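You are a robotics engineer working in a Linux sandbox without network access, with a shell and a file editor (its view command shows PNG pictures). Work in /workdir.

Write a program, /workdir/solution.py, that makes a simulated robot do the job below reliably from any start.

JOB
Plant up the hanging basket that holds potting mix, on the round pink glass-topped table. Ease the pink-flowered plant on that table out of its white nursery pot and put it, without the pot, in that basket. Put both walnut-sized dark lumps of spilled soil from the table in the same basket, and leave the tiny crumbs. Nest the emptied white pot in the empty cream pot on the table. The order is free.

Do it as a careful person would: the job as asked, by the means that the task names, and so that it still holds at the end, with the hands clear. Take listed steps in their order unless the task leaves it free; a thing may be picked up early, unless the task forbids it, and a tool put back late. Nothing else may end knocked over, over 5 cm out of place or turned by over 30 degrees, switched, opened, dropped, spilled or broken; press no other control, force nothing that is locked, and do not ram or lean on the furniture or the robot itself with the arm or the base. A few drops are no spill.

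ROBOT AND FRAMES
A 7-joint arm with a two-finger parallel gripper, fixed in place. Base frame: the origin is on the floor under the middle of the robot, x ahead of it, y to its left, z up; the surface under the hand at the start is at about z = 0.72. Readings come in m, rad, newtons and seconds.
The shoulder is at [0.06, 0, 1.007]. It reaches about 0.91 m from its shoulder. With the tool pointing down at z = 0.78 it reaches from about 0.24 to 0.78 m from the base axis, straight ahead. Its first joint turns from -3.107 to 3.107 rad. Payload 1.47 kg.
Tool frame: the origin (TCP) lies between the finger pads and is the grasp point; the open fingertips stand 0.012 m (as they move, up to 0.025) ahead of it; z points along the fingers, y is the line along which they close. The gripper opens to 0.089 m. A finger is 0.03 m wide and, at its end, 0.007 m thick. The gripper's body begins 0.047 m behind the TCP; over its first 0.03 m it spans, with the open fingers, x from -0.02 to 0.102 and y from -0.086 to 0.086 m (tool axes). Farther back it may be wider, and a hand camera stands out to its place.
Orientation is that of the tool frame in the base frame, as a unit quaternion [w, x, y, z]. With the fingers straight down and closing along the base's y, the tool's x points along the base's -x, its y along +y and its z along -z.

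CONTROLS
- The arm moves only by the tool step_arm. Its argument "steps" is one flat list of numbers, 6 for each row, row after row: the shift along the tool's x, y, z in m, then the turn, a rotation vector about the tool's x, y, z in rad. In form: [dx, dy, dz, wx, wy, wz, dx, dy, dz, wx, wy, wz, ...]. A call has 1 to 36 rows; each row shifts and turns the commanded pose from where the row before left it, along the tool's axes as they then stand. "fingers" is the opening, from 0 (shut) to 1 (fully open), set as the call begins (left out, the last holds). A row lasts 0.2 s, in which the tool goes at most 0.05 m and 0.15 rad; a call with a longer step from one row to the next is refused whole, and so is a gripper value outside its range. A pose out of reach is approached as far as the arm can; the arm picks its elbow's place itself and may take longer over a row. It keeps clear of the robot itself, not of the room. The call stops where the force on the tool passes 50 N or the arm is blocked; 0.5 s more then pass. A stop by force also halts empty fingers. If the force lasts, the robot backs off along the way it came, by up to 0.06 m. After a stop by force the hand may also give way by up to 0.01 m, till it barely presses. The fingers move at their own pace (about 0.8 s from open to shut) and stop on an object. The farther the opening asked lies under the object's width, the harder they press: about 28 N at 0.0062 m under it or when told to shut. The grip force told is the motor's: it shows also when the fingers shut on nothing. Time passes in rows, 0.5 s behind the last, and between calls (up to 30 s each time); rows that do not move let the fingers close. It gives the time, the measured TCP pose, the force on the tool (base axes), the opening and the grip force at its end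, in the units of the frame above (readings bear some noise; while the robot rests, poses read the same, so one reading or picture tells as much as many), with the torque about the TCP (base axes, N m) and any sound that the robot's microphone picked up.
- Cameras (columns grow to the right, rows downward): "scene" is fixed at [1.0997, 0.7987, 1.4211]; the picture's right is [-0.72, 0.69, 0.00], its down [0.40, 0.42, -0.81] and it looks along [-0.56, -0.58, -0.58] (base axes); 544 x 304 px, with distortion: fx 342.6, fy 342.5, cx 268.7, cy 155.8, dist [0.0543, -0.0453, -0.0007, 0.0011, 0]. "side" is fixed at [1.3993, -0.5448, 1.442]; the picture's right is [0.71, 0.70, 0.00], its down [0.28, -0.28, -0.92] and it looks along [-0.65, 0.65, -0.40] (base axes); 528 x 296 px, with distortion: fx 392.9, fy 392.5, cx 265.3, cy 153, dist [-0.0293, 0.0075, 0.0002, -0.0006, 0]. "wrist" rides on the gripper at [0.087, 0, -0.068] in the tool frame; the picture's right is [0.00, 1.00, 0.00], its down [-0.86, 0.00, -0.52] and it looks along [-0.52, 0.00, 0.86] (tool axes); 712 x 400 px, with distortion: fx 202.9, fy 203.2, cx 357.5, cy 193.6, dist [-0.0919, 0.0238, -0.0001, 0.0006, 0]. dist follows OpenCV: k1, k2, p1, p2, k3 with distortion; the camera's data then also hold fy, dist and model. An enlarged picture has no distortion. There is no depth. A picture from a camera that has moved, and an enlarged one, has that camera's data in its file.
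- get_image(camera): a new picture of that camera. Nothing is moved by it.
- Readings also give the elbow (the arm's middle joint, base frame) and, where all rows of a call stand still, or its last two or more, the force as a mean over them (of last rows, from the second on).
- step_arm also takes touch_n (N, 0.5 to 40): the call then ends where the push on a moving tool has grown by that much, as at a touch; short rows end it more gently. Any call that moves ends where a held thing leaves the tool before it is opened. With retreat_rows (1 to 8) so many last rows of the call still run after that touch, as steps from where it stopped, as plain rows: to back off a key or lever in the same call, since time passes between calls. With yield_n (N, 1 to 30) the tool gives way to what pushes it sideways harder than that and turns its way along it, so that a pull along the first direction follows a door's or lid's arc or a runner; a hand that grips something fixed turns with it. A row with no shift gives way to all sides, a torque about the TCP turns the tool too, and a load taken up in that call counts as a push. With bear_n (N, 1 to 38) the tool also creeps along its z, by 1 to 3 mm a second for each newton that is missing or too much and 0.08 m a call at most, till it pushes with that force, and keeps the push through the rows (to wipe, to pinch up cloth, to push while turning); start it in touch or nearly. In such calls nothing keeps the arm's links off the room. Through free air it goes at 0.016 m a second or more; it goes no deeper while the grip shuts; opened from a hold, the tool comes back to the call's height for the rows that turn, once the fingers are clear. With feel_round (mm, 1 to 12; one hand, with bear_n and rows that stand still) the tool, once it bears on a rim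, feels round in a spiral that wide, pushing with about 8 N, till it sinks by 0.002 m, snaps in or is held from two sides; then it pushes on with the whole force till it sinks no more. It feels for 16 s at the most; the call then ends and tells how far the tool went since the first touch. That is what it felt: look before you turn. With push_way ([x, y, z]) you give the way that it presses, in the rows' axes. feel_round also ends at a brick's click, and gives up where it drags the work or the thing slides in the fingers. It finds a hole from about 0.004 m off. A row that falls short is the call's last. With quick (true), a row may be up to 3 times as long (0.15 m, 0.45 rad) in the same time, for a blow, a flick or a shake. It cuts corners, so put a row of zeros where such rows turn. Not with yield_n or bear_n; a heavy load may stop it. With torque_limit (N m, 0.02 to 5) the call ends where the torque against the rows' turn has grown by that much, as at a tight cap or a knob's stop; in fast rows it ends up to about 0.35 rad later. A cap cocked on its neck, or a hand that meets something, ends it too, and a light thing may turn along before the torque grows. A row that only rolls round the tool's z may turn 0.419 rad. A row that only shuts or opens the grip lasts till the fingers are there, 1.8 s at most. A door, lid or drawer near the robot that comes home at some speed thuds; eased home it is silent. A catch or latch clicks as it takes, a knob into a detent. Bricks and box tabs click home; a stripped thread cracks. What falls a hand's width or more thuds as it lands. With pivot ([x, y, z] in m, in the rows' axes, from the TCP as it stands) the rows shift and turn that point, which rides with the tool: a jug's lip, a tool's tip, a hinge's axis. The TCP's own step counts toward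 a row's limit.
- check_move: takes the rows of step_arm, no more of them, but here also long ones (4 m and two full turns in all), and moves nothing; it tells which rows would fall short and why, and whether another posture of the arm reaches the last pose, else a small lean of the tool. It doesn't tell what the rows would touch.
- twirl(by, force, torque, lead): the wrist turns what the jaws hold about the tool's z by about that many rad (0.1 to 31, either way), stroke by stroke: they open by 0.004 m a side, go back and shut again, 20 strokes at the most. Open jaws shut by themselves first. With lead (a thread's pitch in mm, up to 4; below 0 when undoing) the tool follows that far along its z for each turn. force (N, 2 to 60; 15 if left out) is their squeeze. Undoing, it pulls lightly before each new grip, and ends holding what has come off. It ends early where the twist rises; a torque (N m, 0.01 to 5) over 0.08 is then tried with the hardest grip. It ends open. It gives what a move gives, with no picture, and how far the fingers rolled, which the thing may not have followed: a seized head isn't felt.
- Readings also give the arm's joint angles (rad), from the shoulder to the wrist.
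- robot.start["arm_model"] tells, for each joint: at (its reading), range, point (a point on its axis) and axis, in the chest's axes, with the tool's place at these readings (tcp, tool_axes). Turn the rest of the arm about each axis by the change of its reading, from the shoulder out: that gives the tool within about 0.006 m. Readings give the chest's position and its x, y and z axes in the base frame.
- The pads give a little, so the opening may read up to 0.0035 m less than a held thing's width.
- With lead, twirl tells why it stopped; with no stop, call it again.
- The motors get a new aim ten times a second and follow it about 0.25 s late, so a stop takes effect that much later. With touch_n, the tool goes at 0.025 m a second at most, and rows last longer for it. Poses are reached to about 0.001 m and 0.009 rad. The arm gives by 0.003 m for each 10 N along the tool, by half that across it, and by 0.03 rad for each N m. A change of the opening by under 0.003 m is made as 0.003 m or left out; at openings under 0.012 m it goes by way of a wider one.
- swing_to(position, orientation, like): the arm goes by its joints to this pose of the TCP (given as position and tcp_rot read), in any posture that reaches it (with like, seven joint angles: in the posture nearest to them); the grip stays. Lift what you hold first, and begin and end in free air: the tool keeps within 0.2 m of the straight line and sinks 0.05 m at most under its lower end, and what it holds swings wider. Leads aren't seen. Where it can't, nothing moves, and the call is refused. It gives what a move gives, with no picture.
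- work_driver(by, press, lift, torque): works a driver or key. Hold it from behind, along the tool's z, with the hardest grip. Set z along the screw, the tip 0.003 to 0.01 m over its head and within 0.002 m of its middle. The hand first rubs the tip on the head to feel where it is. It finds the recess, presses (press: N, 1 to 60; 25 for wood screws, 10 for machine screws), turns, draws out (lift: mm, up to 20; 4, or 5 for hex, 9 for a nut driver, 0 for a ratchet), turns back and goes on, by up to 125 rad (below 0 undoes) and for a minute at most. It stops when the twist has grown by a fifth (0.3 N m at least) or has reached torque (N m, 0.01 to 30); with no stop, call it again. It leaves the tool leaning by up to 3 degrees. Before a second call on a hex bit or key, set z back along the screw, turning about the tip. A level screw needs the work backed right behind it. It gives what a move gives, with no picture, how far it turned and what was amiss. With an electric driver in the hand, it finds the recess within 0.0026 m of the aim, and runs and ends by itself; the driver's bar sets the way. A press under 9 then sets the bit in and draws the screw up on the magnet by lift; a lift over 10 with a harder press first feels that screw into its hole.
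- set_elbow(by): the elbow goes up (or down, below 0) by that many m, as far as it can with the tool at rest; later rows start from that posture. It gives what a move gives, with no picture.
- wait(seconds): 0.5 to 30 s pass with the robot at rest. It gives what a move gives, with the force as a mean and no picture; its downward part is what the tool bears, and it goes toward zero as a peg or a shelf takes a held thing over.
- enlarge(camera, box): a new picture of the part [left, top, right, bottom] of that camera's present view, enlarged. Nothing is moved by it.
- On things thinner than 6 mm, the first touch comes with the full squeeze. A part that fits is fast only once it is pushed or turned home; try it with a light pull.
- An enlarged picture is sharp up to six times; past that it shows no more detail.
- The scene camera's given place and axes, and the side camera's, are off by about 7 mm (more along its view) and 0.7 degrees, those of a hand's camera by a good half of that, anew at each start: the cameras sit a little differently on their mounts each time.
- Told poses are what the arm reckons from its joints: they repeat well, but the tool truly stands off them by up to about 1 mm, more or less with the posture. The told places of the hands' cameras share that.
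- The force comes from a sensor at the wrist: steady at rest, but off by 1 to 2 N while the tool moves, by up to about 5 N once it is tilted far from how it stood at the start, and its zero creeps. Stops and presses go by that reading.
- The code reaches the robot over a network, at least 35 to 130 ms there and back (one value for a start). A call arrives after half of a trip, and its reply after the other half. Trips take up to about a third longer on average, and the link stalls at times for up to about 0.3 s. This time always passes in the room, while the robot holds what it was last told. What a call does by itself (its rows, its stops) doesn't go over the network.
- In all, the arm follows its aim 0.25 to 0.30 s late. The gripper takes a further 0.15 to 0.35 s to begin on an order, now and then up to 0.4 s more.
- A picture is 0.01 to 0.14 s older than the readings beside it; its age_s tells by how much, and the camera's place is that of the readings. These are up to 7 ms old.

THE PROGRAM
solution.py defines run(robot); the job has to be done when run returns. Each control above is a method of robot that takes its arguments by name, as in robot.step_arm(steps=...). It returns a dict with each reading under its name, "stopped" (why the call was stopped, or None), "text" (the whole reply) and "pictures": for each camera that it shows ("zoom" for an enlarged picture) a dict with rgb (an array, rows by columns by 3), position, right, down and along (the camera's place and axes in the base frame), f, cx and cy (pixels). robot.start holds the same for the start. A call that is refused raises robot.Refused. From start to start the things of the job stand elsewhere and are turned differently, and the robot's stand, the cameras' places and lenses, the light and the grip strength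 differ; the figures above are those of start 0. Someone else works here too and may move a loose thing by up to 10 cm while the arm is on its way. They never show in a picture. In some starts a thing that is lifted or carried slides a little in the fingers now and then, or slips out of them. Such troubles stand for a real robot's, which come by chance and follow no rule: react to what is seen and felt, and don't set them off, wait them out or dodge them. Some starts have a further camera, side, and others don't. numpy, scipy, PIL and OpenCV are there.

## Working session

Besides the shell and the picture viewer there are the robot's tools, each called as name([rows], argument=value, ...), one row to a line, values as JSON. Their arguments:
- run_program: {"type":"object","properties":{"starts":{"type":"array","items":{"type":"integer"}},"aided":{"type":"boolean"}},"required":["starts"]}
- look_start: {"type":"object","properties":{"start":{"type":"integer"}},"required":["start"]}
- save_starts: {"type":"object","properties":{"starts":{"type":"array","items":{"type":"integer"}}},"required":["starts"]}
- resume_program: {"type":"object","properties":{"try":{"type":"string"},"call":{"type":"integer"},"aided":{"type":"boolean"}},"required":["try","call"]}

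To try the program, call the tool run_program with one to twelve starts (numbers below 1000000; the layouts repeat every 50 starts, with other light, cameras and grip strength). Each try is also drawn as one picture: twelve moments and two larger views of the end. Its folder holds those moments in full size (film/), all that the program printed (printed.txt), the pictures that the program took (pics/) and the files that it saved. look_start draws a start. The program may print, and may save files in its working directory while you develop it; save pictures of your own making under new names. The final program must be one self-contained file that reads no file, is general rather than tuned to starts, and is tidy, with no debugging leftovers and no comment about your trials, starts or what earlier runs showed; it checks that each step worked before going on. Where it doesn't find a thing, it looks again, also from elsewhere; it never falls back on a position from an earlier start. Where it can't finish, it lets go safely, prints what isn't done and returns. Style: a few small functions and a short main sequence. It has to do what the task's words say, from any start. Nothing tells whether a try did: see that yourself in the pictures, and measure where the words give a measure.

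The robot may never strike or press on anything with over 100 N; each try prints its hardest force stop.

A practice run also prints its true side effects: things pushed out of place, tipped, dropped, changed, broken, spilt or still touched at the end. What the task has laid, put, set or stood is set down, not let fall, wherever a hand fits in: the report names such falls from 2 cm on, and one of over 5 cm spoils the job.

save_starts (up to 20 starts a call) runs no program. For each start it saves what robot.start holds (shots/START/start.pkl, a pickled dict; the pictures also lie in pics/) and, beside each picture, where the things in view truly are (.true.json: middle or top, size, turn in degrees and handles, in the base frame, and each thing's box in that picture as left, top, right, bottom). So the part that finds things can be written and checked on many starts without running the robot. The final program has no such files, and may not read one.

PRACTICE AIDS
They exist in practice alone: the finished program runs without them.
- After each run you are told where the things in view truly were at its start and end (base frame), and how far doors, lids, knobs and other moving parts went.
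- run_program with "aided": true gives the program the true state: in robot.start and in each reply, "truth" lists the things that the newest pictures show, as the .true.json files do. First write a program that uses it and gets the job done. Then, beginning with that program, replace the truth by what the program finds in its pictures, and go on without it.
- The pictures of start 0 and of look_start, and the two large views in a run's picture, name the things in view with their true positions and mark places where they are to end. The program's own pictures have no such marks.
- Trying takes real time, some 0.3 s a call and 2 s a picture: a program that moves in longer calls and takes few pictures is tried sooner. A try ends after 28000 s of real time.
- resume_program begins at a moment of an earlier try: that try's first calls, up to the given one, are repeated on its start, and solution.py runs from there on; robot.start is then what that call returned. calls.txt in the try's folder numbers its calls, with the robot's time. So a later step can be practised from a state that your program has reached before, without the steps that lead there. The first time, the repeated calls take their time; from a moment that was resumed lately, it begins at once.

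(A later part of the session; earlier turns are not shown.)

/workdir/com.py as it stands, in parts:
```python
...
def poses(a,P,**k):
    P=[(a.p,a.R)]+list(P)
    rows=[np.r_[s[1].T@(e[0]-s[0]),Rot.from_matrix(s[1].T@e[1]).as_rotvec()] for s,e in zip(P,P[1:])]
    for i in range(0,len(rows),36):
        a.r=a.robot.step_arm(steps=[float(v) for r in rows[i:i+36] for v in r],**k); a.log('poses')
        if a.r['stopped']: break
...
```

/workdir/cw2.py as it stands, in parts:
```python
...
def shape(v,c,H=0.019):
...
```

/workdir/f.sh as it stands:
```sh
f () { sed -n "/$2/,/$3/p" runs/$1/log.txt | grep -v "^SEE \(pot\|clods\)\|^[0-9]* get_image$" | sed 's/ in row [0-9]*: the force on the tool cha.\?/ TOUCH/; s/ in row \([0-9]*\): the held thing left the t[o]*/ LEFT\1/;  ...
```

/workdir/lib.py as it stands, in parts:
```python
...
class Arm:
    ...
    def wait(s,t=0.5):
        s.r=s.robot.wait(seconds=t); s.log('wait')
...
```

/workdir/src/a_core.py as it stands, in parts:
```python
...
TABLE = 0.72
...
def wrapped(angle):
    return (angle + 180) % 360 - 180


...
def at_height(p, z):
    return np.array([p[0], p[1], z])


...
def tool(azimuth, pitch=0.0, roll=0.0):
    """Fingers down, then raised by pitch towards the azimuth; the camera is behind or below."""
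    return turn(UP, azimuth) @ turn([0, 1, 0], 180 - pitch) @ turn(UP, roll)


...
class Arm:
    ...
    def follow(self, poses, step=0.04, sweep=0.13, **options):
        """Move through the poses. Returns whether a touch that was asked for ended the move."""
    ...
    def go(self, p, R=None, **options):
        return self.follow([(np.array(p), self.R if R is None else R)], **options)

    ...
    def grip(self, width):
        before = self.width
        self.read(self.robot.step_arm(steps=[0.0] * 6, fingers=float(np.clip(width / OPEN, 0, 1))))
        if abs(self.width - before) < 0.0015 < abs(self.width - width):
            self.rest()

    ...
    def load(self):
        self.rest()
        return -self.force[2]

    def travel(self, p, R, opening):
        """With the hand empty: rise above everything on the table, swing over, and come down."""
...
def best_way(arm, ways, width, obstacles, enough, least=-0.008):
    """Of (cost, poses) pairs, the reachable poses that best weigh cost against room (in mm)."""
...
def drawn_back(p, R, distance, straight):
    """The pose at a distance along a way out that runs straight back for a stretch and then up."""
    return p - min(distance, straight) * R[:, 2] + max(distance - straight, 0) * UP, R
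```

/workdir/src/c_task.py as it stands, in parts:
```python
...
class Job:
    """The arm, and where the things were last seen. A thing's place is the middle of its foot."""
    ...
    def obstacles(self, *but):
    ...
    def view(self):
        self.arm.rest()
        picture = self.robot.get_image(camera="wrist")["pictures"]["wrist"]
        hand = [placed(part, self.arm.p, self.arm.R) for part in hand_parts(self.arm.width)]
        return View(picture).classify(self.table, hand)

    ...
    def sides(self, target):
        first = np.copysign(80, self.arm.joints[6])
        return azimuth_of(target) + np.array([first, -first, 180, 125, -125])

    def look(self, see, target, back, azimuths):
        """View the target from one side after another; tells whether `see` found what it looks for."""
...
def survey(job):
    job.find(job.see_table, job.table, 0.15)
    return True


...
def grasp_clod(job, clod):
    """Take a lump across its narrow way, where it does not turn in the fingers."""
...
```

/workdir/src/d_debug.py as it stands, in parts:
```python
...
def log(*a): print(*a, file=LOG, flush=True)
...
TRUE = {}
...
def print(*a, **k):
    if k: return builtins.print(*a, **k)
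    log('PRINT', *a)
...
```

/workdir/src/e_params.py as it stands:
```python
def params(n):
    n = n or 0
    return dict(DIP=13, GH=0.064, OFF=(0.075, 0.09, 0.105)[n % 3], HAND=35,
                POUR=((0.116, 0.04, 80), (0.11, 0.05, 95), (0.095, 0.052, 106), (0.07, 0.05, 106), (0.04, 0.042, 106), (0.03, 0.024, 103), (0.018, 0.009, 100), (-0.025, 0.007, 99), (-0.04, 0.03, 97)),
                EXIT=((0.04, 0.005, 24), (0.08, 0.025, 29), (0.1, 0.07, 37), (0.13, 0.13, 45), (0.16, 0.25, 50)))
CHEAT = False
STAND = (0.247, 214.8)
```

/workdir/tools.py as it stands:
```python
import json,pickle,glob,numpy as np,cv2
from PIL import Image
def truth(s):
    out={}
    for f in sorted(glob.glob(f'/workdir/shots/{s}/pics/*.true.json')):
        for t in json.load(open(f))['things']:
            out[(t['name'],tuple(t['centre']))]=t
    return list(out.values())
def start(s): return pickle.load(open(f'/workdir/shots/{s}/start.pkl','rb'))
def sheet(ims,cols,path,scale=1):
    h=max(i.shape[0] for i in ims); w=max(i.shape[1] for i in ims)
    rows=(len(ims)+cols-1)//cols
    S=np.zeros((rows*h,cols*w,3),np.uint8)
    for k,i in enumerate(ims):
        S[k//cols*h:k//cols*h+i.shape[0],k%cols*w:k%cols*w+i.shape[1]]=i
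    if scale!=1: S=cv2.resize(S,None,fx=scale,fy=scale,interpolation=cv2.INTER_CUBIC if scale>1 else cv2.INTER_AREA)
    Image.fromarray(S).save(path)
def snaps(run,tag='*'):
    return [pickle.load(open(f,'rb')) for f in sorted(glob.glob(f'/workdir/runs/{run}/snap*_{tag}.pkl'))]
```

View /workdir/v/k0.png

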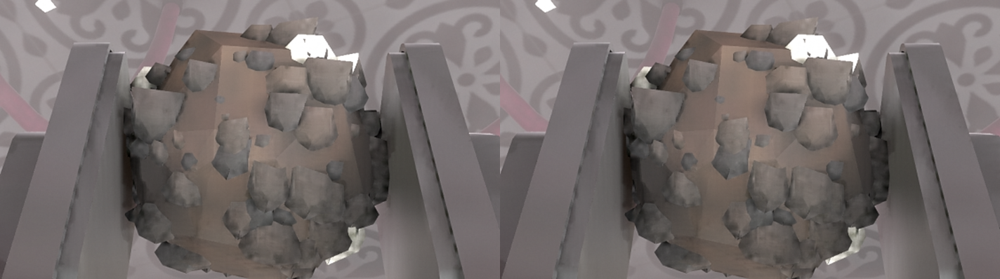

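```bash
cd /workdir; cat > src/p9.py <<'E'
def probe(robot):
    job = Job(robot); arm = job.arm; rng = np.random.default_rng(NO); r0 = robot.robot
    survey(job); job.look(job.see_clods, job.table, 0.15, job.sides(job.table))
    def S(r): return '%s%.1f/%.0f' % ('L' if r['stopped'] else '', r['grip_width'] * 1000, r['finger_force'])
    def close(asked, gap):
        r0.step_arm(steps=[0.0] * 6, fingers=min(0.75, (asked + gap) / 89.0))
        a = r0.step_arm(steps=[0.0] * 6, fingers=asked / 89.0); b = r0.wait(seconds=0.5)
        return a, b
    def ladder(asked):
        out = []
        while asked > 17:
            a, c = close(asked, 4)
            if a['stopped'] or max(a['finger_force'], c['finger_force']) > 0.75: out.append('%.1f:%s,%s' % (asked, S(a), S(c)))
            if c['finger_force'] > 1.2: break
            asked -= 0.5
        log('LAD', *out)
        return c['grip_width'] * 1000 + c['finger_force'] / 5
    def trials(arm, width):
        log('CLOD'); W = ladder(43); gain = 2.5
        for k in range(70):
            if W < 21: break
            most = min(9.5 / gain + 1.9, 7); under = rng.uniform(0.8, most); gap = rng.choice([under + 1.5, 16, 35]); gap = max(gap, 3.3); asked = W - under
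            a, c = close(asked, gap); F = c['finger_force']; w = c['grip_width'] * 1000; new = w + F / 5
            pulse = bool(a['stopped']) or new < W - 1.0 or a['finger_force'] > F + 4
            log('TRY %d %.1f %.2f %.1f %.2f %.2f %d %d' % (k, W, under, gap, w - asked, F, pulse, bool(a['stopped'])), S(a), S(c))
            if F > 1.3:
                W = new if pulse else 0.6 * W + 0.4 * new
                if w - asked > 1.5: gain = 0.7 * gain + 0.3 * F / (w - asked)
            else: W = ladder(asked - 0.3)
        arm.grip(0.055); return True
    globals()['close_on_clod'] = trials
    for clod in list(job.clods)[:2]:
        job.clods = [c for c in job.clods if c is not clod]
        try: grasp_clod(job, clod)
        except Setback as e: log('PRINT', e)
        arm.go(arm.p - 0.1 * arm.R[:, 2])
E
./b.sh a_core.py b_view.py c_task.py e_params.py d_debug.py p9.py
```

```text
(no output)
```

run_program(starts=[0,3,4,13,14,21], aided=true)

```text
start 0: the program ran to its end; ended at 844 s after 622 calls; force stops 0; side effects: soil clod broken; soil clod broken; picture: runs/097_start0/film.png
truly, at the start (base frame, m): pink calibrachoa plant middle [0.413, 0.158, 0.776], turned -45.0 degrees; planted hanging basket middle [0.679, 0.379, 0.798], turned -35.0 degrees; soil clod middle [0.441, -0.01, 0.736], turned 29.0 degrees; soil clod middle [0.57, 0.038, 0.732], turned -29.0 degrees; pink calibrachoa nursery pot middle [0.413, 0.158, 0.781], turned -165.0 degrees; spare nursery pot middle [0.707, 0.057, 0.781], turned -45.0 degrees; plant label middle [0.417, 0.374, 0.89], turned 51.0 degrees; plant food jar lid middle [0.395, 0.393, 0.88], turned -39.0 degrees; pink calibrachoa shoots middle [0.412, 0.221, 0.901], turned to 0.2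 degrees (shut 0.0, open -50.0); plant food jar middle [0.395, 0.393, 0.803], turned -39.0 degrees; pink calibrachoa shoots middle [0.343, 0.167, 0.874], turned to 0.2 degrees (shut 0.0, open -50.0); pink calibrachoa shoots middle [0.473, 0.154, 0.904], turned to 0.1 degrees (shut 0.0, open -50.0); pink calibrachoa shoots middle [0.419, 0.096, 0.896], turned to 0.1 degrees (shut 0.0, open -50.0); basket hanger hook middle [0.481, 0.474, 0.723], turned 15.0 degrees
truly, at the end (base frame, m): pink calibrachoa plant middle [0.413, 0.158, 0.776], turned -45.0 degrees; planted hanging basket middle [0.679, 0.379, 0.798], turned -35.0 degrees; soil clod middle [0.441, -0.011, 0.736], turned 33.0 degrees; soil clod middle [0.569, 0.034, 0.732], turned -26.0 degrees; pink calibrachoa nursery pot middle [0.413, 0.158, 0.781], turned -165.0 degrees; spare nursery pot middle [0.707, 0.057, 0.781], turned -45.0 degrees; pink calibrachoa shoots middle [0.473, 0.154, 0.904], turned to 0.1 degrees (shut 0.0, open -50.0); pink calibrachoa shoots middle [0.419, 0.096, 0.896], turned to 0.1 degrees (shut 0.0, open -50.0); pink calibrachoa shoots middle [0.412, 0.221, 0.901], turned to 0.2 degrees (shut 0.0, open -50.0); pink calibrachoa shoots middle [0.343, 0.167, 0.874], turned to 0.2 degrees (shut 0.0, open -50.0); plant label middle [0.417, 0.374, 0.89], turned 51.0 degrees; basket hanger cord middle [0.498, 0.392, 0.723]; plant food jar lid middle [0.395, 0.393, 0.88], turned -39.0 degrees; plant food jar middle [0.395, 0.393, 0.803], turned -39.0 degrees
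truly, parts that move: pink calibrachoa shoots turns from 0 (shut) to -50 (open) degrees: 0.2 at the start, 0.2 to 0.2 on the way, 0.2 at the end; pink calibrachoa shoots turns from 0 (shut) to -50 (open) degrees: 0.2 at the start, 0.2 to 0.2 on the way, 0.2 at the end; pink calibrachoa shoots turns from 0 (shut) to -50 (open) degrees: 0.1 at the start, 0.1 to 0.1 on the way, 0.1 at the end; pink calibrachoa shoots turns from 0 (shut) to -50 (open) degrees: 0.1 at the start, 0.1 to 0.1 on the way, 0.1 at the end

start 3: the program ran to its end; ended at 719 s after 559 calls; force stops 0; side effects: soil clod broken; soil clod broken; picture: runs/097_start3/film.png
truly, at the start (base frame, m): pink calibrachoa plant middle [0.342, 0.228, 0.776], turned -45.0 degrees; planted hanging basket middle [0.608, 0.45, 0.798], turned -35.0 degrees; soil clod middle [0.515, 0.15, 0.736], turned 126.0 degrees; soil clod middle [0.469, 0.071, 0.732], turned 162.0 degrees; pink calibrachoa nursery pot middle [0.342, 0.229, 0.781], turned -165.0 degrees; spare nursery pot middle [0.636, 0.128, 0.781], turned -45.0 degrees; pink calibrachoa shoots middle [0.348, 0.167, 0.896], turned to 0.1 degrees (shut 0.0, open -50.0); pink calibrachoa shoots middle [0.403, 0.225, 0.904], turned to 0.1 degrees (shut 0.0, open -50.0); pink calibrachoa shoots middle [0.272, 0.237, 0.874], turned to 0.2 degrees (shut 0.0, open -50.0); pink calibrachoa shoots middle [0.341, 0.292, 0.901], turned to 0.2 degrees (shut 0.0, open -50.0)
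truly, at the end (base frame, m): pink calibrachoa plant middle [0.342, 0.228, 0.776], turned -45.0 degrees; planted hanging basket middle [0.608, 0.45, 0.798], turned -35.0 degrees; soil clod middle [0.495, 0.176, 0.736], turned 122.0 degrees; soil clod middle [0.469, 0.064, 0.732], turned 164.0 degrees; pink calibrachoa nursery pot middle [0.342, 0.229, 0.781], turned -165.0 degrees; spare nursery pot middle [0.636, 0.128, 0.781], turned -45.0 degrees; pink calibrachoa shoots middle [0.348, 0.167, 0.896], turned to 0.1 degrees (shut 0.0, open -50.0); pink calibrachoa shoots middle [0.403, 0.225, 0.904], turned to 0.1 degrees (shut 0.0, open -50.0); pink calibrachoa shoots middle [0.272, 0.237, 0.874], turned to 0.2 degrees (shut 0.0, open -50.0); pink calibrachoa shoots middle [0.341, 0.292, 0.901], turned to 0.2 degrees (shut 0.0, open -50.0); plant label middle [0.346, 0.444, 0.89], turned 51.0 degrees; basket hanger cord middle [0.427, 0.462, 0.723]; plant food jar lid middle [0.324, 0.464, 0.88], turned -39.0 degrees; plant food jar middle [0.324, 0.464, 0.803], turned -39.0 degrees
truly, parts that move: pink calibrachoa shoots turns from 0 (shut) to -50 (open) degrees: 0.1 at the start, 0.1 to 0.1 on the way, 0.1 at the end; pink calibrachoa shoots turns from 0 (shut) to -50 (open) degrees: 0.1 at the start, 0.1 to 0.1 on the way, 0.1 at the end; pink calibrachoa shoots turns from 0 (shut) to -50 (open) degrees: 0.2 at the start, 0.2 to 0.2 on the way, 0.2 at the end; pink calibrachoa shoots turns from 0 (shut) to -50 (open) degrees: 0.2 at the start, 0.2 to 0.2 on the way, 0.2 at the end

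start 4: the program ran to its end; ended at 757 s after 598 calls; force stops 0; side effects: soil clod broken; soil clod broken; picture: runs/097_start4/film.png
truly, at the start (base frame, m): pink calibrachoa plant middle [0.378, 0.264, 0.776], turned -45.0 degrees; planted hanging basket middle [0.644, 0.485, 0.798], turned -35.0 degrees; soil clod middle [0.585, 0.086, 0.736], turned 53.0 degrees; soil clod middle [0.49, 0.204, 0.732], turned -53.0 degrees; pink calibrachoa nursery pot middle [0.378, 0.264, 0.781], turned -165.0 degrees; spare nursery pot middle [0.672, 0.163, 0.781], turned -45.0 degrees; pink calibrachoa shoots middle [0.376, 0.327, 0.901], turned to 0.2 degrees (shut 0.0, open -50.0); plant label middle [0.382, 0.479, 0.89], turned 51.0 degrees; plant food jar lid middle [0.36, 0.499, 0.88], turned -39.0 degrees; pink calibrachoa shoots middle [0.307, 0.272, 0.874], turned to 0.2 degrees (shut 0.0, open -50.0); pink calibrachoa shoots middle [0.438, 0.26, 0.904], turned to 0.1 degrees (shut 0.0, open -50.0); pink calibrachoa shoots middle [0.384, 0.202, 0.896], turned to 0.1 degrees (shut 0.0, open -50.0); plant food jar middle [0.36, 0.499, 0.803], turned -39.0 degrees
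truly, at the end (base frame, m): pink calibrachoa plant middle [0.378, 0.264, 0.776], turned -45.0 degrees; planted hanging basket middle [0.644, 0.485, 0.798], turned -35.0 degrees; soil clod middle [0.605, 0.121, 0.736], turned 55.0 degrees; soil clod middle [0.486, 0.207, 0.732], turned -55.0 degrees; pink calibrachoa nursery pot middle [0.378, 0.264, 0.781], turned -165.0 degrees; spare nursery pot middle [0.672, 0.163, 0.781], turned -45.0 degrees; pink calibrachoa shoots middle [0.438, 0.26, 0.904], turned to 0.1 degrees (shut 0.0, open -50.0); pink calibrachoa shoots middle [0.384, 0.202, 0.896], turned to 0.1 degrees (shut 0.0, open -50.0); pink calibrachoa shoots middle [0.376, 0.327, 0.901], turned to 0.2 degrees (shut 0.0, open -50.0); pink calibrachoa shoots middle [0.307, 0.272, 0.874], turned to 0.2 degrees (shut 0.0, open -50.0); soil crumb middle [0.305, 0.274, 0.725], turned -45.0 degrees
truly, parts that move: pink calibrachoa shoots turns from 0 (shut) to -50 (open) degrees: 0.2 at the start, 0.2 to 0.2 on the way, 0.2 at the end; pink calibrachoa shoots turns from 0 (shut) to -50 (open) degrees: 0.2 at the start, 0.2 to 0.2 on the way, 0.2 at the end; pink calibrachoa shoots turns from 0 (shut) to -50 (open) degrees: 0.1 at the start, 0.1 to 0.1 on the way, 0.1 at the end; pink calibrachoa shoots turns from 0 (shut) to -50 (open) degrees: 0.1 at the start, 0.1 to 0.1 on the way, 0.1 at the end

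start 13: the program ran to its end; ended at 844 s after 666 calls; force stops 0; side effects: soil clod broken; soil clod broken; picture: runs/097_start13/film.png
truly, at the start (base frame, m): planted hanging basket middle [0.643, 0.415, 0.798], turned -35.0 degrees; soil clod middle [0.399, 0.051, 0.736], turned -26.0 degrees; soil clod middle [0.546, 0.043, 0.732], turned -53.0 degrees; pink calibrachoa nursery pot middle [0.378, 0.193, 0.781], turned -165.0 degrees; spare nursery pot middle [0.672, 0.092, 0.781], turned -45.0 degrees; pink calibrachoa shoots middle [0.383, 0.132, 0.896], turned to 0.1 degrees (shut 0.0, open -50.0); pink calibrachoa shoots middle [0.438, 0.189, 0.904], turned to 0.1 degrees (shut 0.0, open -50.0); pink calibrachoa shoots middle [0.376, 0.256, 0.901], turned to 0.2 degrees (shut 0.0, open -50.0); pink calibrachoa shoots middle [0.307, 0.202, 0.874], turned to 0.2 degrees (shut 0.0, open -50.0); plant label middle [0.382, 0.409, 0.89], turned 51.0 degrees; plant food jar lid middle [0.36, 0.428, 0.88], turned -39.0 degrees
truly, at the end (base frame, m): planted hanging basket middle [0.643, 0.415, 0.798], turned -35.0 degrees; soil clod middle [0.406, 0.047, 0.736], turned -58.0 degrees; soil clod middle [0.549, 0.049, 0.732], turned -47.0 degrees; pink calibrachoa nursery pot middle [0.378, 0.193, 0.781], turned -165.0 degrees; spare nursery pot middle [0.672, 0.092, 0.781], turned -45.0 degrees; pink calibrachoa shoots middle [0.438, 0.189, 0.904], turned to 0.1 degrees (shut 0.0, open -50.0); pink calibrachoa shoots middle [0.383, 0.132, 0.896], turned to 0.1 degrees (shut 0.0, open -50.0); pink calibrachoa shoots middle [0.376, 0.256, 0.901], turned to 0.2 degrees (shut 0.0, open -50.0); pink calibrachoa shoots middle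 [0.307, 0.202, 0.874], turned to 0.2 degrees (shut 0.0, open -50.0); basket hanger cord middle [0.462, 0.427, 0.723]; plant label middle [0.382, 0.409, 0.89], turned 51.0 degrees; plant food jar lid middle [0.36, 0.428, 0.88], turned -39.0 degrees; plant food jar middle [0.36, 0.428, 0.803], turned -39.0 degrees
truly, parts that move: pink calibrachoa shoots turns from 0 (shut) to -50 (open) degrees: 0.1 at the start, 0.1 to 0.1 on the way, 0.1 at the end; pink calibrachoa shoots turns from 0 (shut) to -50 (open) degrees: 0.1 at the start, 0.1 to 0.1 on the way, 0.1 at the end; pink calibrachoa shoots turns from 0 (shut) to -50 (open) degrees: 0.2 at the start, 0.2 to 0.2 on the way, 0.2 at the end; pink calibrachoa shoots turns from 0 (shut) to -50 (open) degrees: 0.2 at the start, 0.2 to 0.2 on the way, 0.2 at the end

start 14: the program ran to its end; ended at 668 s after 541 calls; force stops 0; side effects: soil clod broken; picture: runs/097_start14/film.png
truly, at the start (base frame, m): pink calibrachoa plant middle [0.378, 0.264, 0.776], turned -45.0 degrees; planted hanging basket middle [0.643, 0.485, 0.798], turned -35.0 degrees; soil clod middle [0.523, 0.216, 0.736], turned 147.0 degrees; soil clod middle [0.58, 0.115, 0.732], turned 89.0 degrees; pink calibrachoa nursery pot middle [0.378, 0.264, 0.781], turned -165.0 degrees; spare nursery pot middle [0.672, 0.163, 0.781], turned -45.0 degrees; pink calibrachoa shoots middle [0.438, 0.26, 0.904], turned to 0.1 degrees (shut 0.0, open -50.0); pink calibrachoa shoots middle [0.383, 0.202, 0.896], turned to 0.1 degrees (shut 0.0, open -50.0); pink calibrachoa shoots middle [0.376, 0.327, 0.901], turned to 0.2 degrees (shut 0.0, open -50.0); pink calibrachoa shoots middle [0.307, 0.273, 0.874],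 turned to 0.2 degrees (shut 0.0, open -50.0); plant label middle [0.382, 0.48, 0.89], turned 51.0 degrees; plant food jar lid middle [0.36, 0.499, 0.88], turned -39.0 degrees; plant food jar middle [0.36, 0.499, 0.803], turned -39.0 degrees; soil crumb middle [0.304, 0.411, 0.724], turned -45.0 degrees
truly, at the end (base frame, m): pink calibrachoa plant middle [0.378, 0.264, 0.776], turned -45.0 degrees; planted hanging basket middle [0.643, 0.485, 0.798], turned -35.0 degrees; soil clod middle [0.52, 0.219, 0.736], turned 132.0 degrees; soil clod middle [0.583, 0.119, 0.732], turned 105.0 degrees; pink calibrachoa nursery pot middle [0.378, 0.264, 0.781], turned -165.0 degrees; spare nursery pot middle [0.672, 0.163, 0.781], turned -45.0 degrees; pink calibrachoa shoots middle [0.383, 0.202, 0.896], turned to 0.1 degrees (shut 0.0, open -50.0); pink calibrachoa shoots middle [0.438, 0.26, 0.904], turned to 0.1 degrees (shut 0.0, open -50.0); pink calibrachoa shoots middle [0.376, 0.327, 0.901], turned to 0.2 degrees (shut 0.0, open -50.0); pink calibrachoa shoots middle [0.307, 0.273, 0.874], turned to 0.2 degrees (shut 0.0, open -50.0); soil crumb middle [0.305, 0.274, 0.725], turned -45.0 degrees
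truly, parts that move: pink calibrachoa shoots turns from 0 (shut) to -50 (open) degrees: 0.1 at the start, 0.1 to 0.1 on the way, 0.1 at the end; pink calibrachoa shoots turns from 0 (shut) to -50 (open) degrees: 0.1 at the start, 0.1 to 0.1 on the way, 0.1 at the end; pink calibrachoa shoots turns from 0 (shut) to -50 (open) degrees: 0.2 at the start, 0.2 to 0.2 on the way, 0.2 at the end; pink calibrachoa shoots turns from 0 (shut) to -50 (open) degrees: 0.2 at the start, 0.2 to 0.2 on the way, 0.2 at the end

start 21: the program ran to its end; ended at 743 s after 601 calls; force stops 0; side effects: soil clod broken; soil clod broken; picture: runs/097_start21/film.png
truly, at the start (base frame, m): pink calibrachoa plant middle [0.378, 0.193, 0.776], turned -45.0 degrees; planted hanging basket middle [0.643, 0.415, 0.798], turned -35.0 degrees; soil clod middle [0.469, 0.043, 0.736], turned 85.0 degrees; soil clod middle [0.537, 0.111, 0.732], turned 132.0 degrees; pink calibrachoa nursery pot middle [0.378, 0.193, 0.781], turned -165.0 degrees; spare nursery pot middle [0.672, 0.092, 0.781], turned -45.0 degrees; pink calibrachoa shoots middle [0.383, 0.132, 0.896], turned to 0.1 degrees (shut 0.0, open -50.0); pink calibrachoa shoots middle [0.438, 0.189, 0.904], turned to 0.1 degrees (shut 0.0, open -50.0); pink calibrachoa shoots middle [0.307, 0.202, 0.874], turned to 0.2 degrees (shut 0.0, open -50.0); pink calibrachoa shoots middle [0.376, 0.256, 0.901], turned to 0.2 degrees (shut 0.0, open -50.0); plant label middle [0.382, 0.409, 0.89], turned 51.0 degrees; plant food jar lid middle [0.36, 0.428, 0.88], turned -39.0 degrees
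truly, at the end (base frame, m): pink calibrachoa plant middle [0.378, 0.193, 0.776], turned -45.0 degrees; planted hanging basket middle [0.643, 0.415, 0.798], turned -35.0 degrees; soil clod middle [0.473, 0.063, 0.736], turned 72.0 degrees; soil clod middle [0.537, 0.112, 0.732], turned 133.0 degrees; pink calibrachoa nursery pot middle [0.378, 0.193, 0.781], turned -165.0 degrees; spare nursery pot middle [0.672, 0.092, 0.781], turned -45.0 degrees; pink calibrachoa shoots middle [0.438, 0.189, 0.904], turned to 0.1 degrees (shut 0.0, open -50.0); pink calibrachoa shoots middle [0.383, 0.132, 0.896], turned to 0.1 degrees (shut 0.0, open -50.0); pink calibrachoa shoots middle [0.376, 0.256, 0.901], turned to 0.2 degrees (shut 0.0, open -50.0); pink calibrachoa shoots middle [0.307, 0.202, 0.874], turned to 0.2 degrees (shut 0.0, open -50.0); basket hanger cord middle [0.462, 0.427, 0.723]; plant label middle [0.382, 0.409, 0.89], turned 51.0 degrees; plant food jar lid middle [0.36, 0.428, 0.88], turned -39.0 degrees; plant food jar middle [0.36, 0.428, 0.803], turned -39.0 degrees; basket hanger hook middle [0.445, 0.509, 0.723], turned 15.0 degrees
truly, parts that move: pink calibrachoa shoots turns from 0 (shut) to -50 (open) degrees: 0.1 at the start, 0.1 to 0.1 on the way, 0.1 at the end; pink calibrachoa shoots turns from 0 (shut) to -50 (open) degrees: 0.1 at the start, 0.1 to 0.1 on the way, 0.1 at the end; pink calibrachoa shoots turns from 0 (shut) to -50 (open) degrees: 0.2 at the start, 0.2 to 0.2 on the way, 0.2 at the end; pink calibrachoa shoots turns from 0 (shut) to -50 (open) degrees: 0.2 at the start, 0.2 to 0.2 on the way, 0.2 at the end
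```

```bash
cd /workdir; cat > an97.py <<'E'
import glob,sys,numpy as np
rows=[]
for d in sorted(glob.glob('runs/%s_*'%sys.argv[1])):
    c=-1; first=False; L=[]
    for l in open(d+'/log.txt'):
        if l.startswith('CLOD'): c+=1; first=True
        if l.startswith('LAD') and first: print(d[5:],c,l[4:].strip()[:130]); first=False
        if l.startswith('TRY'):
            t=l.split(); L.append([c]+[float(x) for x in t[1:9]])
    L=np.array(L); ok=(L[:,7]==0)&(L[:,5]>1.5); g=np.median(L[ok,6]/L[ok,5])
    print('   gain %.1f n %d pulses %d L %d'%(g,len(L),L[:,7].sum(),L[:,8].sum()))
    rows+= [np.r_[g,r] for r in L]
R=np.array(rows) # g c k W under gap err F pulse L
ub=[0.8,1.3,1.8,2.3,2.8,3.5,4.5,5.5,7.1]
print('under',ub)
for name,m in (('gap<9',R[:,5]<9),('gap16',R[:,5]==16),('gap35',R[:,5]==35),('g<2.3',R[:,0]<2.3),('g>2.3',R[:,0]>=2.3),('W>33',R[:,3]>33)):
    print(name,*['%2d/%-3d'%(R[k,8].sum(),k.sum()) for a,b in zip(ub,ub[1:]) for k in [m&(R[:,4]>=a)&(R[:,4]<b)]])
E
python3 an97.py 097
```

```text
097_start0 0 38.0:38.3/1,38.3/2
097_start0 1 38.0:38.0/1,38.0/1 37.0:36.4/18,36.7/0 36.5:36.4/1,36.4/1 36.0:36.4/1,36.4/0 35.5:36.4/1,36.4/1
   gain 3.0 n 140 pulses 6 L 5
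097_start13 0 42.5:42.6/1,42.6/1 42.0:42.6/1,42.6/0 39.5:39.5/1,39.5/1 39.0:39.1/1,39.1/1 38.0:37.6/2,37.6/2
097_start13 1 38.0:38.0/1,38.0/0 37.0:37.6/1,38.0/1
   gain 2.8 n 133 pulses 13 L 6
097_start14 0 43.0:44.0/1,44.0/1 42.5:43.6/2,43.6/1
097_start14 1 37.5:37.6/1,37.6/1 36.5:37.6/2,37.6/1
   gain 1.8 n 140 pulses 2 L 0
097_start21 0 40.0:40.0/0,40.0/1 39.5:39.2/1,39.2/1 38.5:39.2/2,39.2/2
097_start21 1 37.5:38.1/1,38.1/1
   gain 2.1 n 140 pulses 3 L 0
097_start3 0 38.5:38.7/0,38.7/1 38.0:38.5/2,38.1/2
097_start3 1 37.5:37.6/1,37.6/1 37.0:37.6/2,37.6/2
   gain 2.9 n 104 pulses 18 L 8
097_start4 0 37.5:38.1/1,38.1/1
097_start4 1 40.5:40.0/1,40.0/0 39.5:40.0/1,40.0/1 39.0:39.7/2,39.7/2
   gain 2.6 n 123 pulses 9 L 2
under [0.8, 1.3, 1.8, 2.3, 2.8, 3.5, 4.5, 5.5, 7.1]
gap<9  1/22   3/23   5/22   1/25   2/28   0/64   0/54   0/22 
gap16  5/26   4/20   7/26   3/29   0/36   2/47   1/47   0/30 
gap35  1/28   3/22   6/25   2/19   1/42   1/59   2/42   1/22 
g<2.3  1/24   2/21   0/27   1/18   0/31   0/51   0/56   1/52 
g>2.3  6/52   8/44  18/46   5/55   3/75   3/119  3/87   0/22 
W>33  6/52   7/48   9/50   3/51   2/70   2/123  2/106  1/62 
```

```bash
cd /workdir; for d in runs/097_*; do awk -v d=${d##*_} '/^TRY/ {if (p) print "      next", $3,$4,$5,$10,$11; p=0; if ($8==1 && $4>2.75) {print d, prev; print "   >>", $2,$3,$4,$5,$10,$11; p=1}; prev=$3" "$4" "$5" "$10" "$11}' $d/log.txt; done; grep -h "^TRY" runs/097_start14/log.txt | awk '{print $2,$3,$4,$5,$6,$10,$11}' | sed -n '1,16p' | paste - -
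```

```text
start13 
   >> 0 38.1 5.04 35.0 35.7/9 35.7/6
      next 36.9 4.83 35.0 35.3/8 35.3/8
start13 21.8 4.25 35.0 20.1/6 20.1/6
   >> 61 21.6 3.03 35.0 20.1/12 23.2/2
      next 23.6 5.02 16.0 19.4/1 19.4/1
start13 21.6 3.03 35.0 20.1/12 23.2/2
   >> 62 23.6 5.02 16.0 19.4/1 19.4/1
      next 38.3 2.25 35.0 37.2/4 37.2/3
start14 37.1 3.72 5.2 35.6/4 35.6/4
   >> 51 36.8 6.66 35.0 33.6/6 33.6/6
      next 34.7 5.29 6.8 32.8/8 32.8/7
start3 36.2 4.92 35.0 34.1/11 34.1/11
   >> 11 36.2 3.41 4.9 34.3/4 34.3/5
      next 35.2 3.60 35.0 34.1/9 34.1/9
start3 35.9 2.01 3.5 L35.2/2 32.8/21
   >> 16 37.1 4.24 16.0 33.7/3 33.7/2
      next 34.2 2.62 16.0 33.2/4 33.2/4
start3 34.0 2.25 3.7 L38.5/2 34.1/0
   >> 21 37.5 3.35 4.9 34.1/0 34.1/0
      next 32.6 4.40 35.0 30.8/9 30.8/9
start3 35.0 5.22 6.7 33.2/12 33.2/11
   >> 12 35.2 3.53 35.0 33.7/10 33.7/6
      next 34.8 5.11 16.0 33.2/11 33.2/12
start4 34.1 2.46 4.0 32.3/9 38.7/2
   >> 31 39.0 5.09 35.0 33.6/0 33.6/0
      next 31.7 2.91 16.0 30.7/4 30.7/3
start4 32.1 2.50 35.0 28.5/21 29.4/1
   >> 36 31.8 4.16 16.0 28.5/2 28.5/2
      next 28.8 4.06 35.0 27.5/7 27.5/7
0 43.9 4.87 16.0 3.79 42.8/7 42.8/6	1 44.0 4.54 16.0 3.39 42.8/6 42.8/6
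2 44.0 5.58 16.0 3.98 42.4/8 42.4/8	3 44.0 3.89 16.0 2.69 42.8/4 42.8/4
4 43.8 5.53 7.0 4.13 42.4/7 42.4/7	5 43.8 3.70 35.0 2.72 42.8/4 42.8/4
6 43.7 4.35 35.0 3.44 42.8/6 42.8/6	7 43.8 1.19 35.0 1.01 43.6/1 43.6/1
8 43.5 4.81 35.0 3.75 42.4/6 42.4/6	9 43.5 3.27 35.0 2.58 42.8/3 42.8/3
10 43.5 3.94 5.4 2.87 42.4/6 42.4/6	11 43.5 4.83 6.3 3.34 42.0/7 42.0/6
12 43.4 6.82 35.0 5.03 41.6/9 41.6/8	13 43.4 3.67 5.2 2.71 42.4/4 42.4/4
14 43.3 6.33 35.0 4.61 41.6/9 41.6/9	15 43.4 3.41 16.0 2.04 42.0/5 42.0/4
```

```bash
cd /workdir; for d in runs/090_* runs/091_*; do echo -n "${d#runs/}: "; grep -o " w-\?0\.[0-9]/[0-9]*\| w[45]\.[0-9]/[0-9]*" $d/log.txt | sort | uniq -c | sort -rn | head -4 | awk '{printf "%s ",$2}'; echo; done; . ./f.sh; f 090_start16 "g32.5" "PHASE grasp_clod" 14
cat > src/p8.py <<'E'
def probe(robot):
    r0 = robot.robot; rng = np.random.default_rng(5); W = 38.0
    def S(r): return '%s%.1f/%.0f' % ('L' if r['stopped'] else '', r['grip_width'] * 1000, r['finger_force'])
    out = []
    for k in range(90):
        under = rng.uniform(3.0, 4.6); gap = under + (rng.choice([1.5, 3, 5]) if k < 60 else rng.choice([3, 12])); asked = W - under
        r0.step_arm(steps=[0.0] * 6, fingers=(asked + gap) / 89.0)
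        a = r0.step_arm(steps=[0.0] * 6, fingers=asked / 89.0); c = r0.wait(seconds=0.5); F = c['finger_force']; new = c['grip_width'] * 1000 + F / 5
        pulse = bool(a['stopped']) or new < W - 1.0 or a['finger_force'] > F + 4
        log('SEQ %d W%.1f u%.1f g%.1f' % (k, W, under, gap - under), S(a), S(c), 'PULSE' * pulse)
        if F > 1.3: W = new if pulse else 0.7 * W + 0.3 * new
        else: W -= 4.5
        if W < 21: break
E
./b.sh a_core.py b_view.py c_task.py e_params.py d_debug.py p8.py
```

```text
090_start14: 
090_start15: w0.0/23 w4.8/26 w0.0/22 w0.0/21 
090_start16: 
090_start17: w0.0/22 w0.0/23 
090_start18: w0.0/13 w0.0/21 w0.0/14 w0.0/20 
090_start19: w0.0/23 w0.0/22 
091_start14: w0.0/18 
091_start15: 
091_start16: w0.0/17 w0.0/18 
091_start20: 
091_start21: w0.0/22 w0.0/23 
091_start22: 
SEE g32.5:36.1/6
PHASE carry_clod
32 (521 202 756) F-0,0,-0 w36.1/7  cl41(522 200 738 t0 y-127)
33 (522 202 786) F-0,0,-0 w32.8/0 LEFT5 cl41(545 205 737 t77 y-123)
34 (522 202 786) F-0,0,-0 w32.8/0 
PRINT gather_clod: it slipped out of the fingers
PHASE stand_clear
35 (532 146 914) F-0,0,-0 w32.8/0 
36 (532 146 1070) F-0,0,-1 w32.8/0 
37 (596 197 1070) F-0,0,-0 w32.8/0 
38 (596 198 1070) F0,0,-0 w88.8/0 
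39 (596 198 1070) F-0,0,-0 w88.8/0 
41 (440 448 1070) F0,0,-0 w88.8/0 
42 (440 447 1071) F-0,0,-0 w88.8/0 
```

resume_program(try="091_start15", call=27, aided=false)

```text
start 15: the program ran to its end; ended at 383 s after 270 calls; force stops 0; side effects: soil clod broken; soil clod is still touched; picture: runs/098_start15/film.png
truly, at the start (base frame, m): pink calibrachoa plant middle [0.413, 0.229, 0.776], turned -45.0 degrees; planted hanging basket middle [0.679, 0.45, 0.798], turned -35.0 degrees; soil clod middle [0.463, 0.059, 0.736], turned -144.0 degrees; soil clod middle [0.668, 0.093, 0.732], turned 101.0 degrees; pink calibrachoa nursery pot middle [0.413, 0.229, 0.781], turned -165.0 degrees; spare nursery pot middle [0.561, 0.154, 0.781], turned 48.0 degrees; pink calibrachoa shoots middle [0.419, 0.167, 0.896], turned to 0.1 degrees (shut 0.0, open -50.0); pink calibrachoa shoots middle [0.473, 0.225, 0.904], turned to 0.1 degrees (shut 0.0, open -50.0); pink calibrachoa shoots middle [0.343, 0.237, 0.874], turned to 0.2 degrees (shut 0.0, open -50.0); pink calibrachoa shoots middle [0.411, 0.292, 0.901], turned to 0.2 degrees (shut 0.0, open -50.0)
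truly, at the end (base frame, m): pink calibrachoa plant middle [0.413, 0.229, 0.776], turned -45.0 degrees; planted hanging basket middle [0.679, 0.45, 0.798], turned -35.0 degrees; soil clod middle [0.463, 0.059, 0.736], turned -144.0 degrees; soil clod middle [0.669, 0.091, 0.732], turned 103.0 degrees; pink calibrachoa nursery pot middle [0.413, 0.229, 0.781], turned -165.0 degrees; spare nursery pot middle [0.561, 0.154, 0.781], turned 48.0 degrees; pink calibrachoa shoots middle [0.473, 0.225, 0.904], turned to 0.1 degrees (shut 0.0, open -50.0); pink calibrachoa shoots middle [0.419, 0.167, 0.896], turned to 0.1 degrees (shut 0.0, open -50.0); pink calibrachoa shoots middle [0.411, 0.292, 0.901], turned to 0.2 degrees (shut 0.0, open -50.0); pink calibrachoa shoots middle [0.343, 0.237, 0.874], turned to 0.2 degrees (shut 0.0, open -50.0); basket hanger cord middle [0.498, 0.462, 0.723]
truly, parts that move: pink calibrachoa shoots turns from 0 (shut) to -50 (open) degrees: 0.1 at the start, 0.1 to 0.1 on the way, 0.1 at the end; pink calibrachoa shoots turns from 0 (shut) to -50 (open) degrees: 0.1 at the start, 0.1 to 0.1 on the way, 0.1 at the end; pink calibrachoa shoots turns from 0 (shut) to -50 (open) degrees: 0.2 at the start, 0.2 to 0.2 on the way, 0.2 at the end; pink calibrachoa shoots turns from 0 (shut) to -50 (open) degrees: 0.2 at the start, 0.2 to 0.2 on the way, 0.2 at the end
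```

```bash
cd /workdir; grep -h "^SEQ" runs/098_*/log.txt | cut -c5-100 | awk 'NR<=24 || /PULSE/' | paste - - | head -40; grep -c SEQ runs/098_start15/log.txt; tail -2 runs/098_start15/log.txt
```

```text
0 W38.0 u4.3 g1.5 35.6/6 35.6/5 PULSE	1 W36.7 u3.8 g5.0 35.2/8 35.2/8 
2 W36.7 u3.5 g5.0 L36.0/0 33.2/0 PULSE	3 W32.2 u3.6 g1.5 30.4/11 30.8/5 PULSE
4 W31.8 u3.7 g1.5 30.4/7 30.4/7 	5 W31.7 u3.1 g1.5 30.4/6 30.4/6 
6 W31.7 u4.6 g1.5 30.4/9 30.4/9 	7 W31.8 u3.4 g3.0 30.4/7 30.4/6 
8 W31.8 u3.7 g1.5 30.4/7 30.4/6 	9 W31.8 u4.4 g5.0 30.0/10 30.0/10 
10 W31.8 u4.4 g1.5 30.4/8 30.4/8 	11 W31.9 u3.8 g3.0 30.4/6 30.4/7 
12 W31.8 u4.1 g3.0 30.4/9 30.4/8 	13 W31.9 u3.9 g1.5 30.4/7 30.4/7 
14 W31.9 u3.4 g3.0 30.4/11 30.4/6 PULSE	15 W31.7 u3.1 g5.0 30.4/6 30.4/6 
16 W31.7 u4.1 g1.5 30.0/6 30.0/8 	17 W31.6 u3.4 g5.0 30.4/6 30.4/6 
18 W31.6 u4.4 g5.0 30.0/9 30.0/10 	19 W31.7 u3.0 g5.0 30.4/5 30.4/6 
20 W31.7 u4.1 g5.0 30.4/7 30.4/7 	21 W31.7 u3.8 g1.5 30.4/7 30.4/6 
22 W31.7 u3.7 g5.0 30.4/6 30.4/6 	23 W31.7 u3.5 g1.5 30.4/7 30.4/7 
38 W31.1 u3.4 g1.5 29.2/10 29.6/6 PULSE	66 W30.6 u3.1 g3.0 25.2/17 27.6/0 PULSE
89 W26.7 u3.1 g3.0 25.2/10 25.6/6 PULSE	
90
SEQ 88 W26.6 u3.3 g12.0 25.2/7 25.6/6 
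SEQ 89 W26.7 u3.1 g3.0 25.2/10 25.6/6 PULSE
```

```bash
cd /workdir; ls runs/091_start22 | grep -v "snap\|zoom" ; cat runs/091_start22/printed.txt | head; python3 - <<'E'
import pickle,glob
s=pickle.load(open(sorted(glob.glob('runs/091_start16/snap*'))[-1],'rb'))
for t in s['truth']:
    if 'clod' in t['name']: print(t)
s=pickle.load(open(sorted(glob.glob('runs/091_start22/snap*'))[-1],'rb'))
for t in s['truth']:
    if 'clod' in t['name']: print(t)
E
grep -h "^SEQ" runs/085_*/log.txt | grep back | cut -c5-200
```

```text
calls.txt
film
film.png
log.txt
pics
printed.txt
solution.py
{'name': 'soil clod', 'centre': [0.57, 0.486, 0.808], 'size': [0.049, 0.04, 0.032], 'yaw': 161.0, 'tilt': 44, 'foot_top_z': [0.775, 0.842]}
{'name': 'soil clod', 'centre': [0.568, 0.509, 0.795], 'size': [0.041, 0.039, 0.025], 'yaw': -46.0, 'tilt': 60, 'foot_top_z': [0.765, 0.824]}
{'name': 'soil clod', 'centre': [0.44, 0.053, 0.736], 'size': [0.049, 0.04, 0.032], 'yaw': 108.0, 'tilt': 0, 'foot_top_z': [0.72, 0.752]}
{'name': 'soil clod', 'centre': [0.55, 0.067, 0.732], 'size': [0.041, 0.039, 0.025], 'yaw': 32.0, 'tilt': 0, 'foot_top_z': [0.72, 0.745]}
cl41 rel2 p24 est36.5 31.5:36.4/10 30.3:36.4/12 29.1:35.2/12 27.9:34.8/12 26.7:ODD33.6/15,33.6/13 25.5:ODD32.8/15,32.8/13 24.3:ODD31.2/19,30.4/11 23.1:30.4/14 back 31.5:31.6/0
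cl49 rel-33 p32 est46.0 41.0:41.2/0 36.5:37.6/2 32.0:36.0/10 30.8:35.6/10 29.6:34.8/11 28.4:34.0/12 27.2:33.2/12 26.0:32.0/11 24.8:31.2/12 23.6:ODD30.4/16,30.4/13 back 32.0:32.0/1
cl41 rel62 p32 est35.3 30.3:35.2/17 29.1:34.4/15 27.9:ODD34.0/19,34.0/16 26.7:ODD32.6/22,32.6/16 25.5:ODD31.4/22,31.8/17 back 30.3:32.6/8
cl49 rel0 p8 est36.1 31.1:34.8/12 29.9:33.7/13 28.7:33.3/15 27.5:ODD31.8/17,31.8/15 26.3:31.1/16 25.1:ODD29.2/21,29.6/15 23.9:28.9/16 22.7:ODD28.1/23,28.1/16 back 31.1:30.7/0
cl41 rel6 p0 est31.1 26.1:30.9/14 back 26.1:30.9/13
cl41 rel-12 p0 est31.0 26.0:30.8/15 back 26.0:30.0/14
cl49 rel39 p24 est41.9 36.9:ODDL38.4/3,36.1/22 back 36.9:36.5/0
```

```bash
cd /workdir
cat vt.py | head -50; python3 - <<'E'
import pickle,glob,numpy as np
from PIL import Image
fs=sorted(glob.glob('runs/09[017]_*/zoom*.pkl')); seen={}; ims=[]
for f in fs:
    z=pickle.load(open(f,'rb')); k=(f.split('/')[1].split('_')[1], z['truth']['size'][0])
    if k in seen: continue
    seen[k]=f
ks=sorted(seen,key=lambda k:(k[1],k[0])); print([(k[0][5:],k[1]) for k in ks])
W=Image.new('RGB',(9*150,3*150))
for i,k in enumerate(ks[:27]):
    a=pickle.load(open(seen[k],'rb'))['zoom']['rgb']; h,w=a.shape[:2]; s=min(h,w)*0.36
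    W.paste(Image.fromarray(a).crop((w/2-s,h/2-s,w/2+s,h/2+s)).resize((150,150)),(i%9*150,i//9*150))
W.save('v/z.png')
E
```

```text
from tools import *
import time
exec(open('/workdir/src/a_core.py').read()+open('/workdir/src/b_view.py').read())
np.set_printoptions(precision=3,suppress=True,linewidth=200)
def tr(T,n): return [np.array(t['centre']) for t in T if t['name']==n]
def layout(n):
    T=truth(n); P=at_height(tr(T,'pink calibrachoa nursery pot')[0],TABLE); B=at_height(tr(T,'planted hanging basket')[0],TABLE)
    return dict(P=P,B=B,T=P+0.1795*heading(azimuth_of(B-P)-10.7),C=at_height(tr(T,'spare nursery pot')[0],TABLE),clods=tr(T,'soil clod'))
def mk(s,T): return View(s['pic']).classify(T,[placed(h,s['p'],s['R']) for h in hand_parts(s['width'])])
def paint(m): return np.dstack([np.clip(-m,0,1)*160,np.clip(m,0,1)*255,0*m]).astype(np.uint8)
def draw(im,v,pts,c=(255,255,0)):
    h=cv2.convexHull(np.round(v.pixels(pts)*16).astype(np.int32)); cv2.polylines(im,[h],True,c,1,cv2.LINE_AA,4); return im
def layout(n):
    T=truth(n); P=at_height(tr(T,'pink calibrachoa nursery pot')[0],TABLE); B=at_height(tr(T,'planted hanging basket')[0],TABLE)
    return dict(P=P,B=B,T=P+0.1825*heading(azimuth_of(B-P)-14.75),C=at_height(tr(T,'spare nursery pot')[0],TABLE),clods=tr(T,'soil clod'))
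def ball_truth(TT):
    c=tr(TT,'pink calibrachoa plant')[0]; sh=[t for t in TT if t['name']=='pink calibrachoa shoots']; ax=[np.array(t['axis']) for t in sh]
    A=unit(max((np.cross(x,y) for x in ax for y in ax),key=np.linalg.norm)); A*=np.sign(A@(np.array(sh[0]['pivot'])-c))
    t=min(sh,key=lambda t:(np.array(t['centre'])-c)@A); d=np.array(t['pivot'])-c
    e=unit(np.cross(t['axis'],A)); br=turn(A,20)@(e*np.sign(e@d)); top=unit(UP-A*A[2])
    return c-0.0525*A,leaning(azimuth_of(A),np.degrees(np.arccos(A[2]))),np.degrees(np.arctan2(br@np.cross(top,A),br@top)),br
[('0', 0.041), ('13', 0.041), ('14', 0.041), ('15', 0.041), ('16', 0.041), ('17', 0.041), ('18', 0.041), ('19', 0.041), ('20', 0.041), ('21', 0.041), ('22', 0.041), ('3', 0.041), ('4', 0.041), ('0', 0.049), ('14', 0.049), ('15', 0.049), ('16', 0.049), ('17', 0.049), ('18', 0.049), ('19', 0.049), ('20', 0.049), ('21', 0.049), ('3', 0.049), ('4', 0.049)]
```

View /workdir/v/z.png

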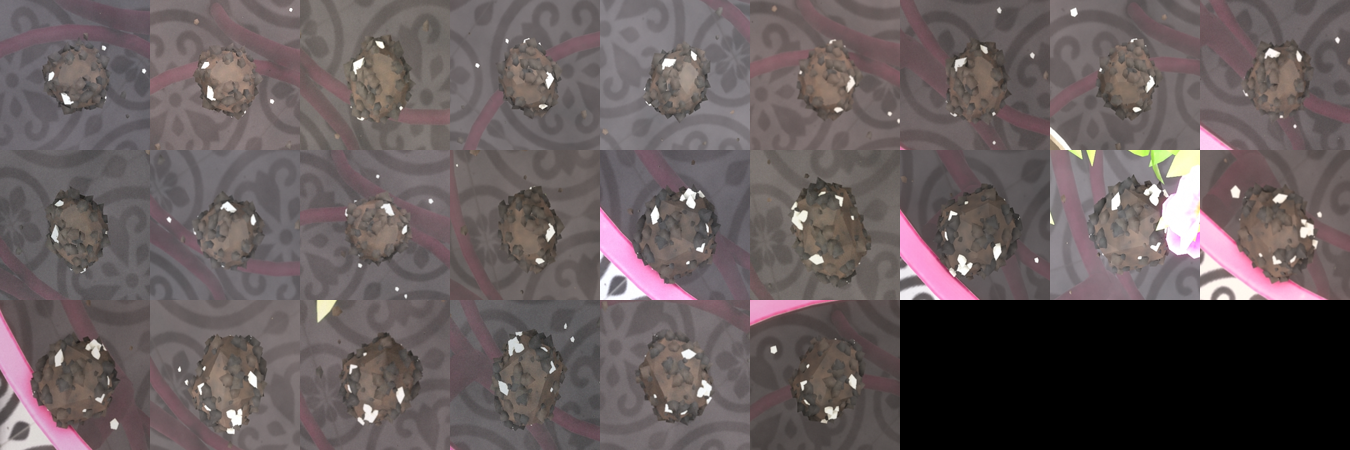

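```bash
cd /workdir; cat > src/p9.py <<'E'
def probe(robot):
    job = Job(robot); arm = job.arm
    survey(job); job.look(job.see_clods, job.table, 0.15, job.sides(job.table)); job.clods = []
    def get(size): return [t for t in TRUE['soil clod'] if t['size'][0] == size][0]
    for size in (0.049, 0.041):
        for rel in list(range(-90, 90, 10)) + list(range(-45, 40, 10)):
            t = get(size); clod = at_height(t['centre'], TABLE + 0.015); want = t['yaw'] + rel
            def way(azimuth, pitch):
                reach = 0.024 * np.cos(np.radians(pitch)) + 0.013 * np.sin(np.radians(abs(pitch)))
                return abs(pitch) / 4, [drawn_back(at_height(clod, TABLE + 0.003 + reach), tool(azimuth, pitch), d, 0.03) for d in (0.3, 0.2, 0.11, 0.06, 0.03, 0)]
            try: poses = best_way(arm, [way(want + f, p) for f in (0, 180) for p in range(-40, 41, 8)], 0.06, job.obstacles(), 0.008, 0)
            except Setback: continue
            arm.travel(*poses[0], 0.062); arm.follow(poses[1:]); first = None
            for asked in np.arange(49 if size > 0.045 else 43, 28, -1.6):
                robot.robot.step_arm(steps=[0.0] * 6, fingers=(asked + 5) / 89); r = robot.robot.step_arm(steps=[0.0] * 6, fingers=asked / 89); r = robot.robot.wait(seconds=0.5)
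                w, F = r['grip_width'] * 1000, r['finger_force']
                if F > 1.2 and first is None: first = w + F / 5
                if F > 5.5: break
            arm.grip(0.06); arm.follow(poses[3:0:-1]); job.view(); u = get(size)
            log('REL cl%.0f rel %d p%.0f first %.1f firm %.1f dyaw %d tilt %d' % (size * 1000, rel, np.degrees(np.arccos(-arm.R[2, 2])), first or 0, w + F / 5, wrapped(u['yaw'] - t['yaw']), u['tilt']))
E
./b.sh a_core.py b_view.py c_task.py e_params.py d_debug.py p9.py
```

```text
(no output)
```

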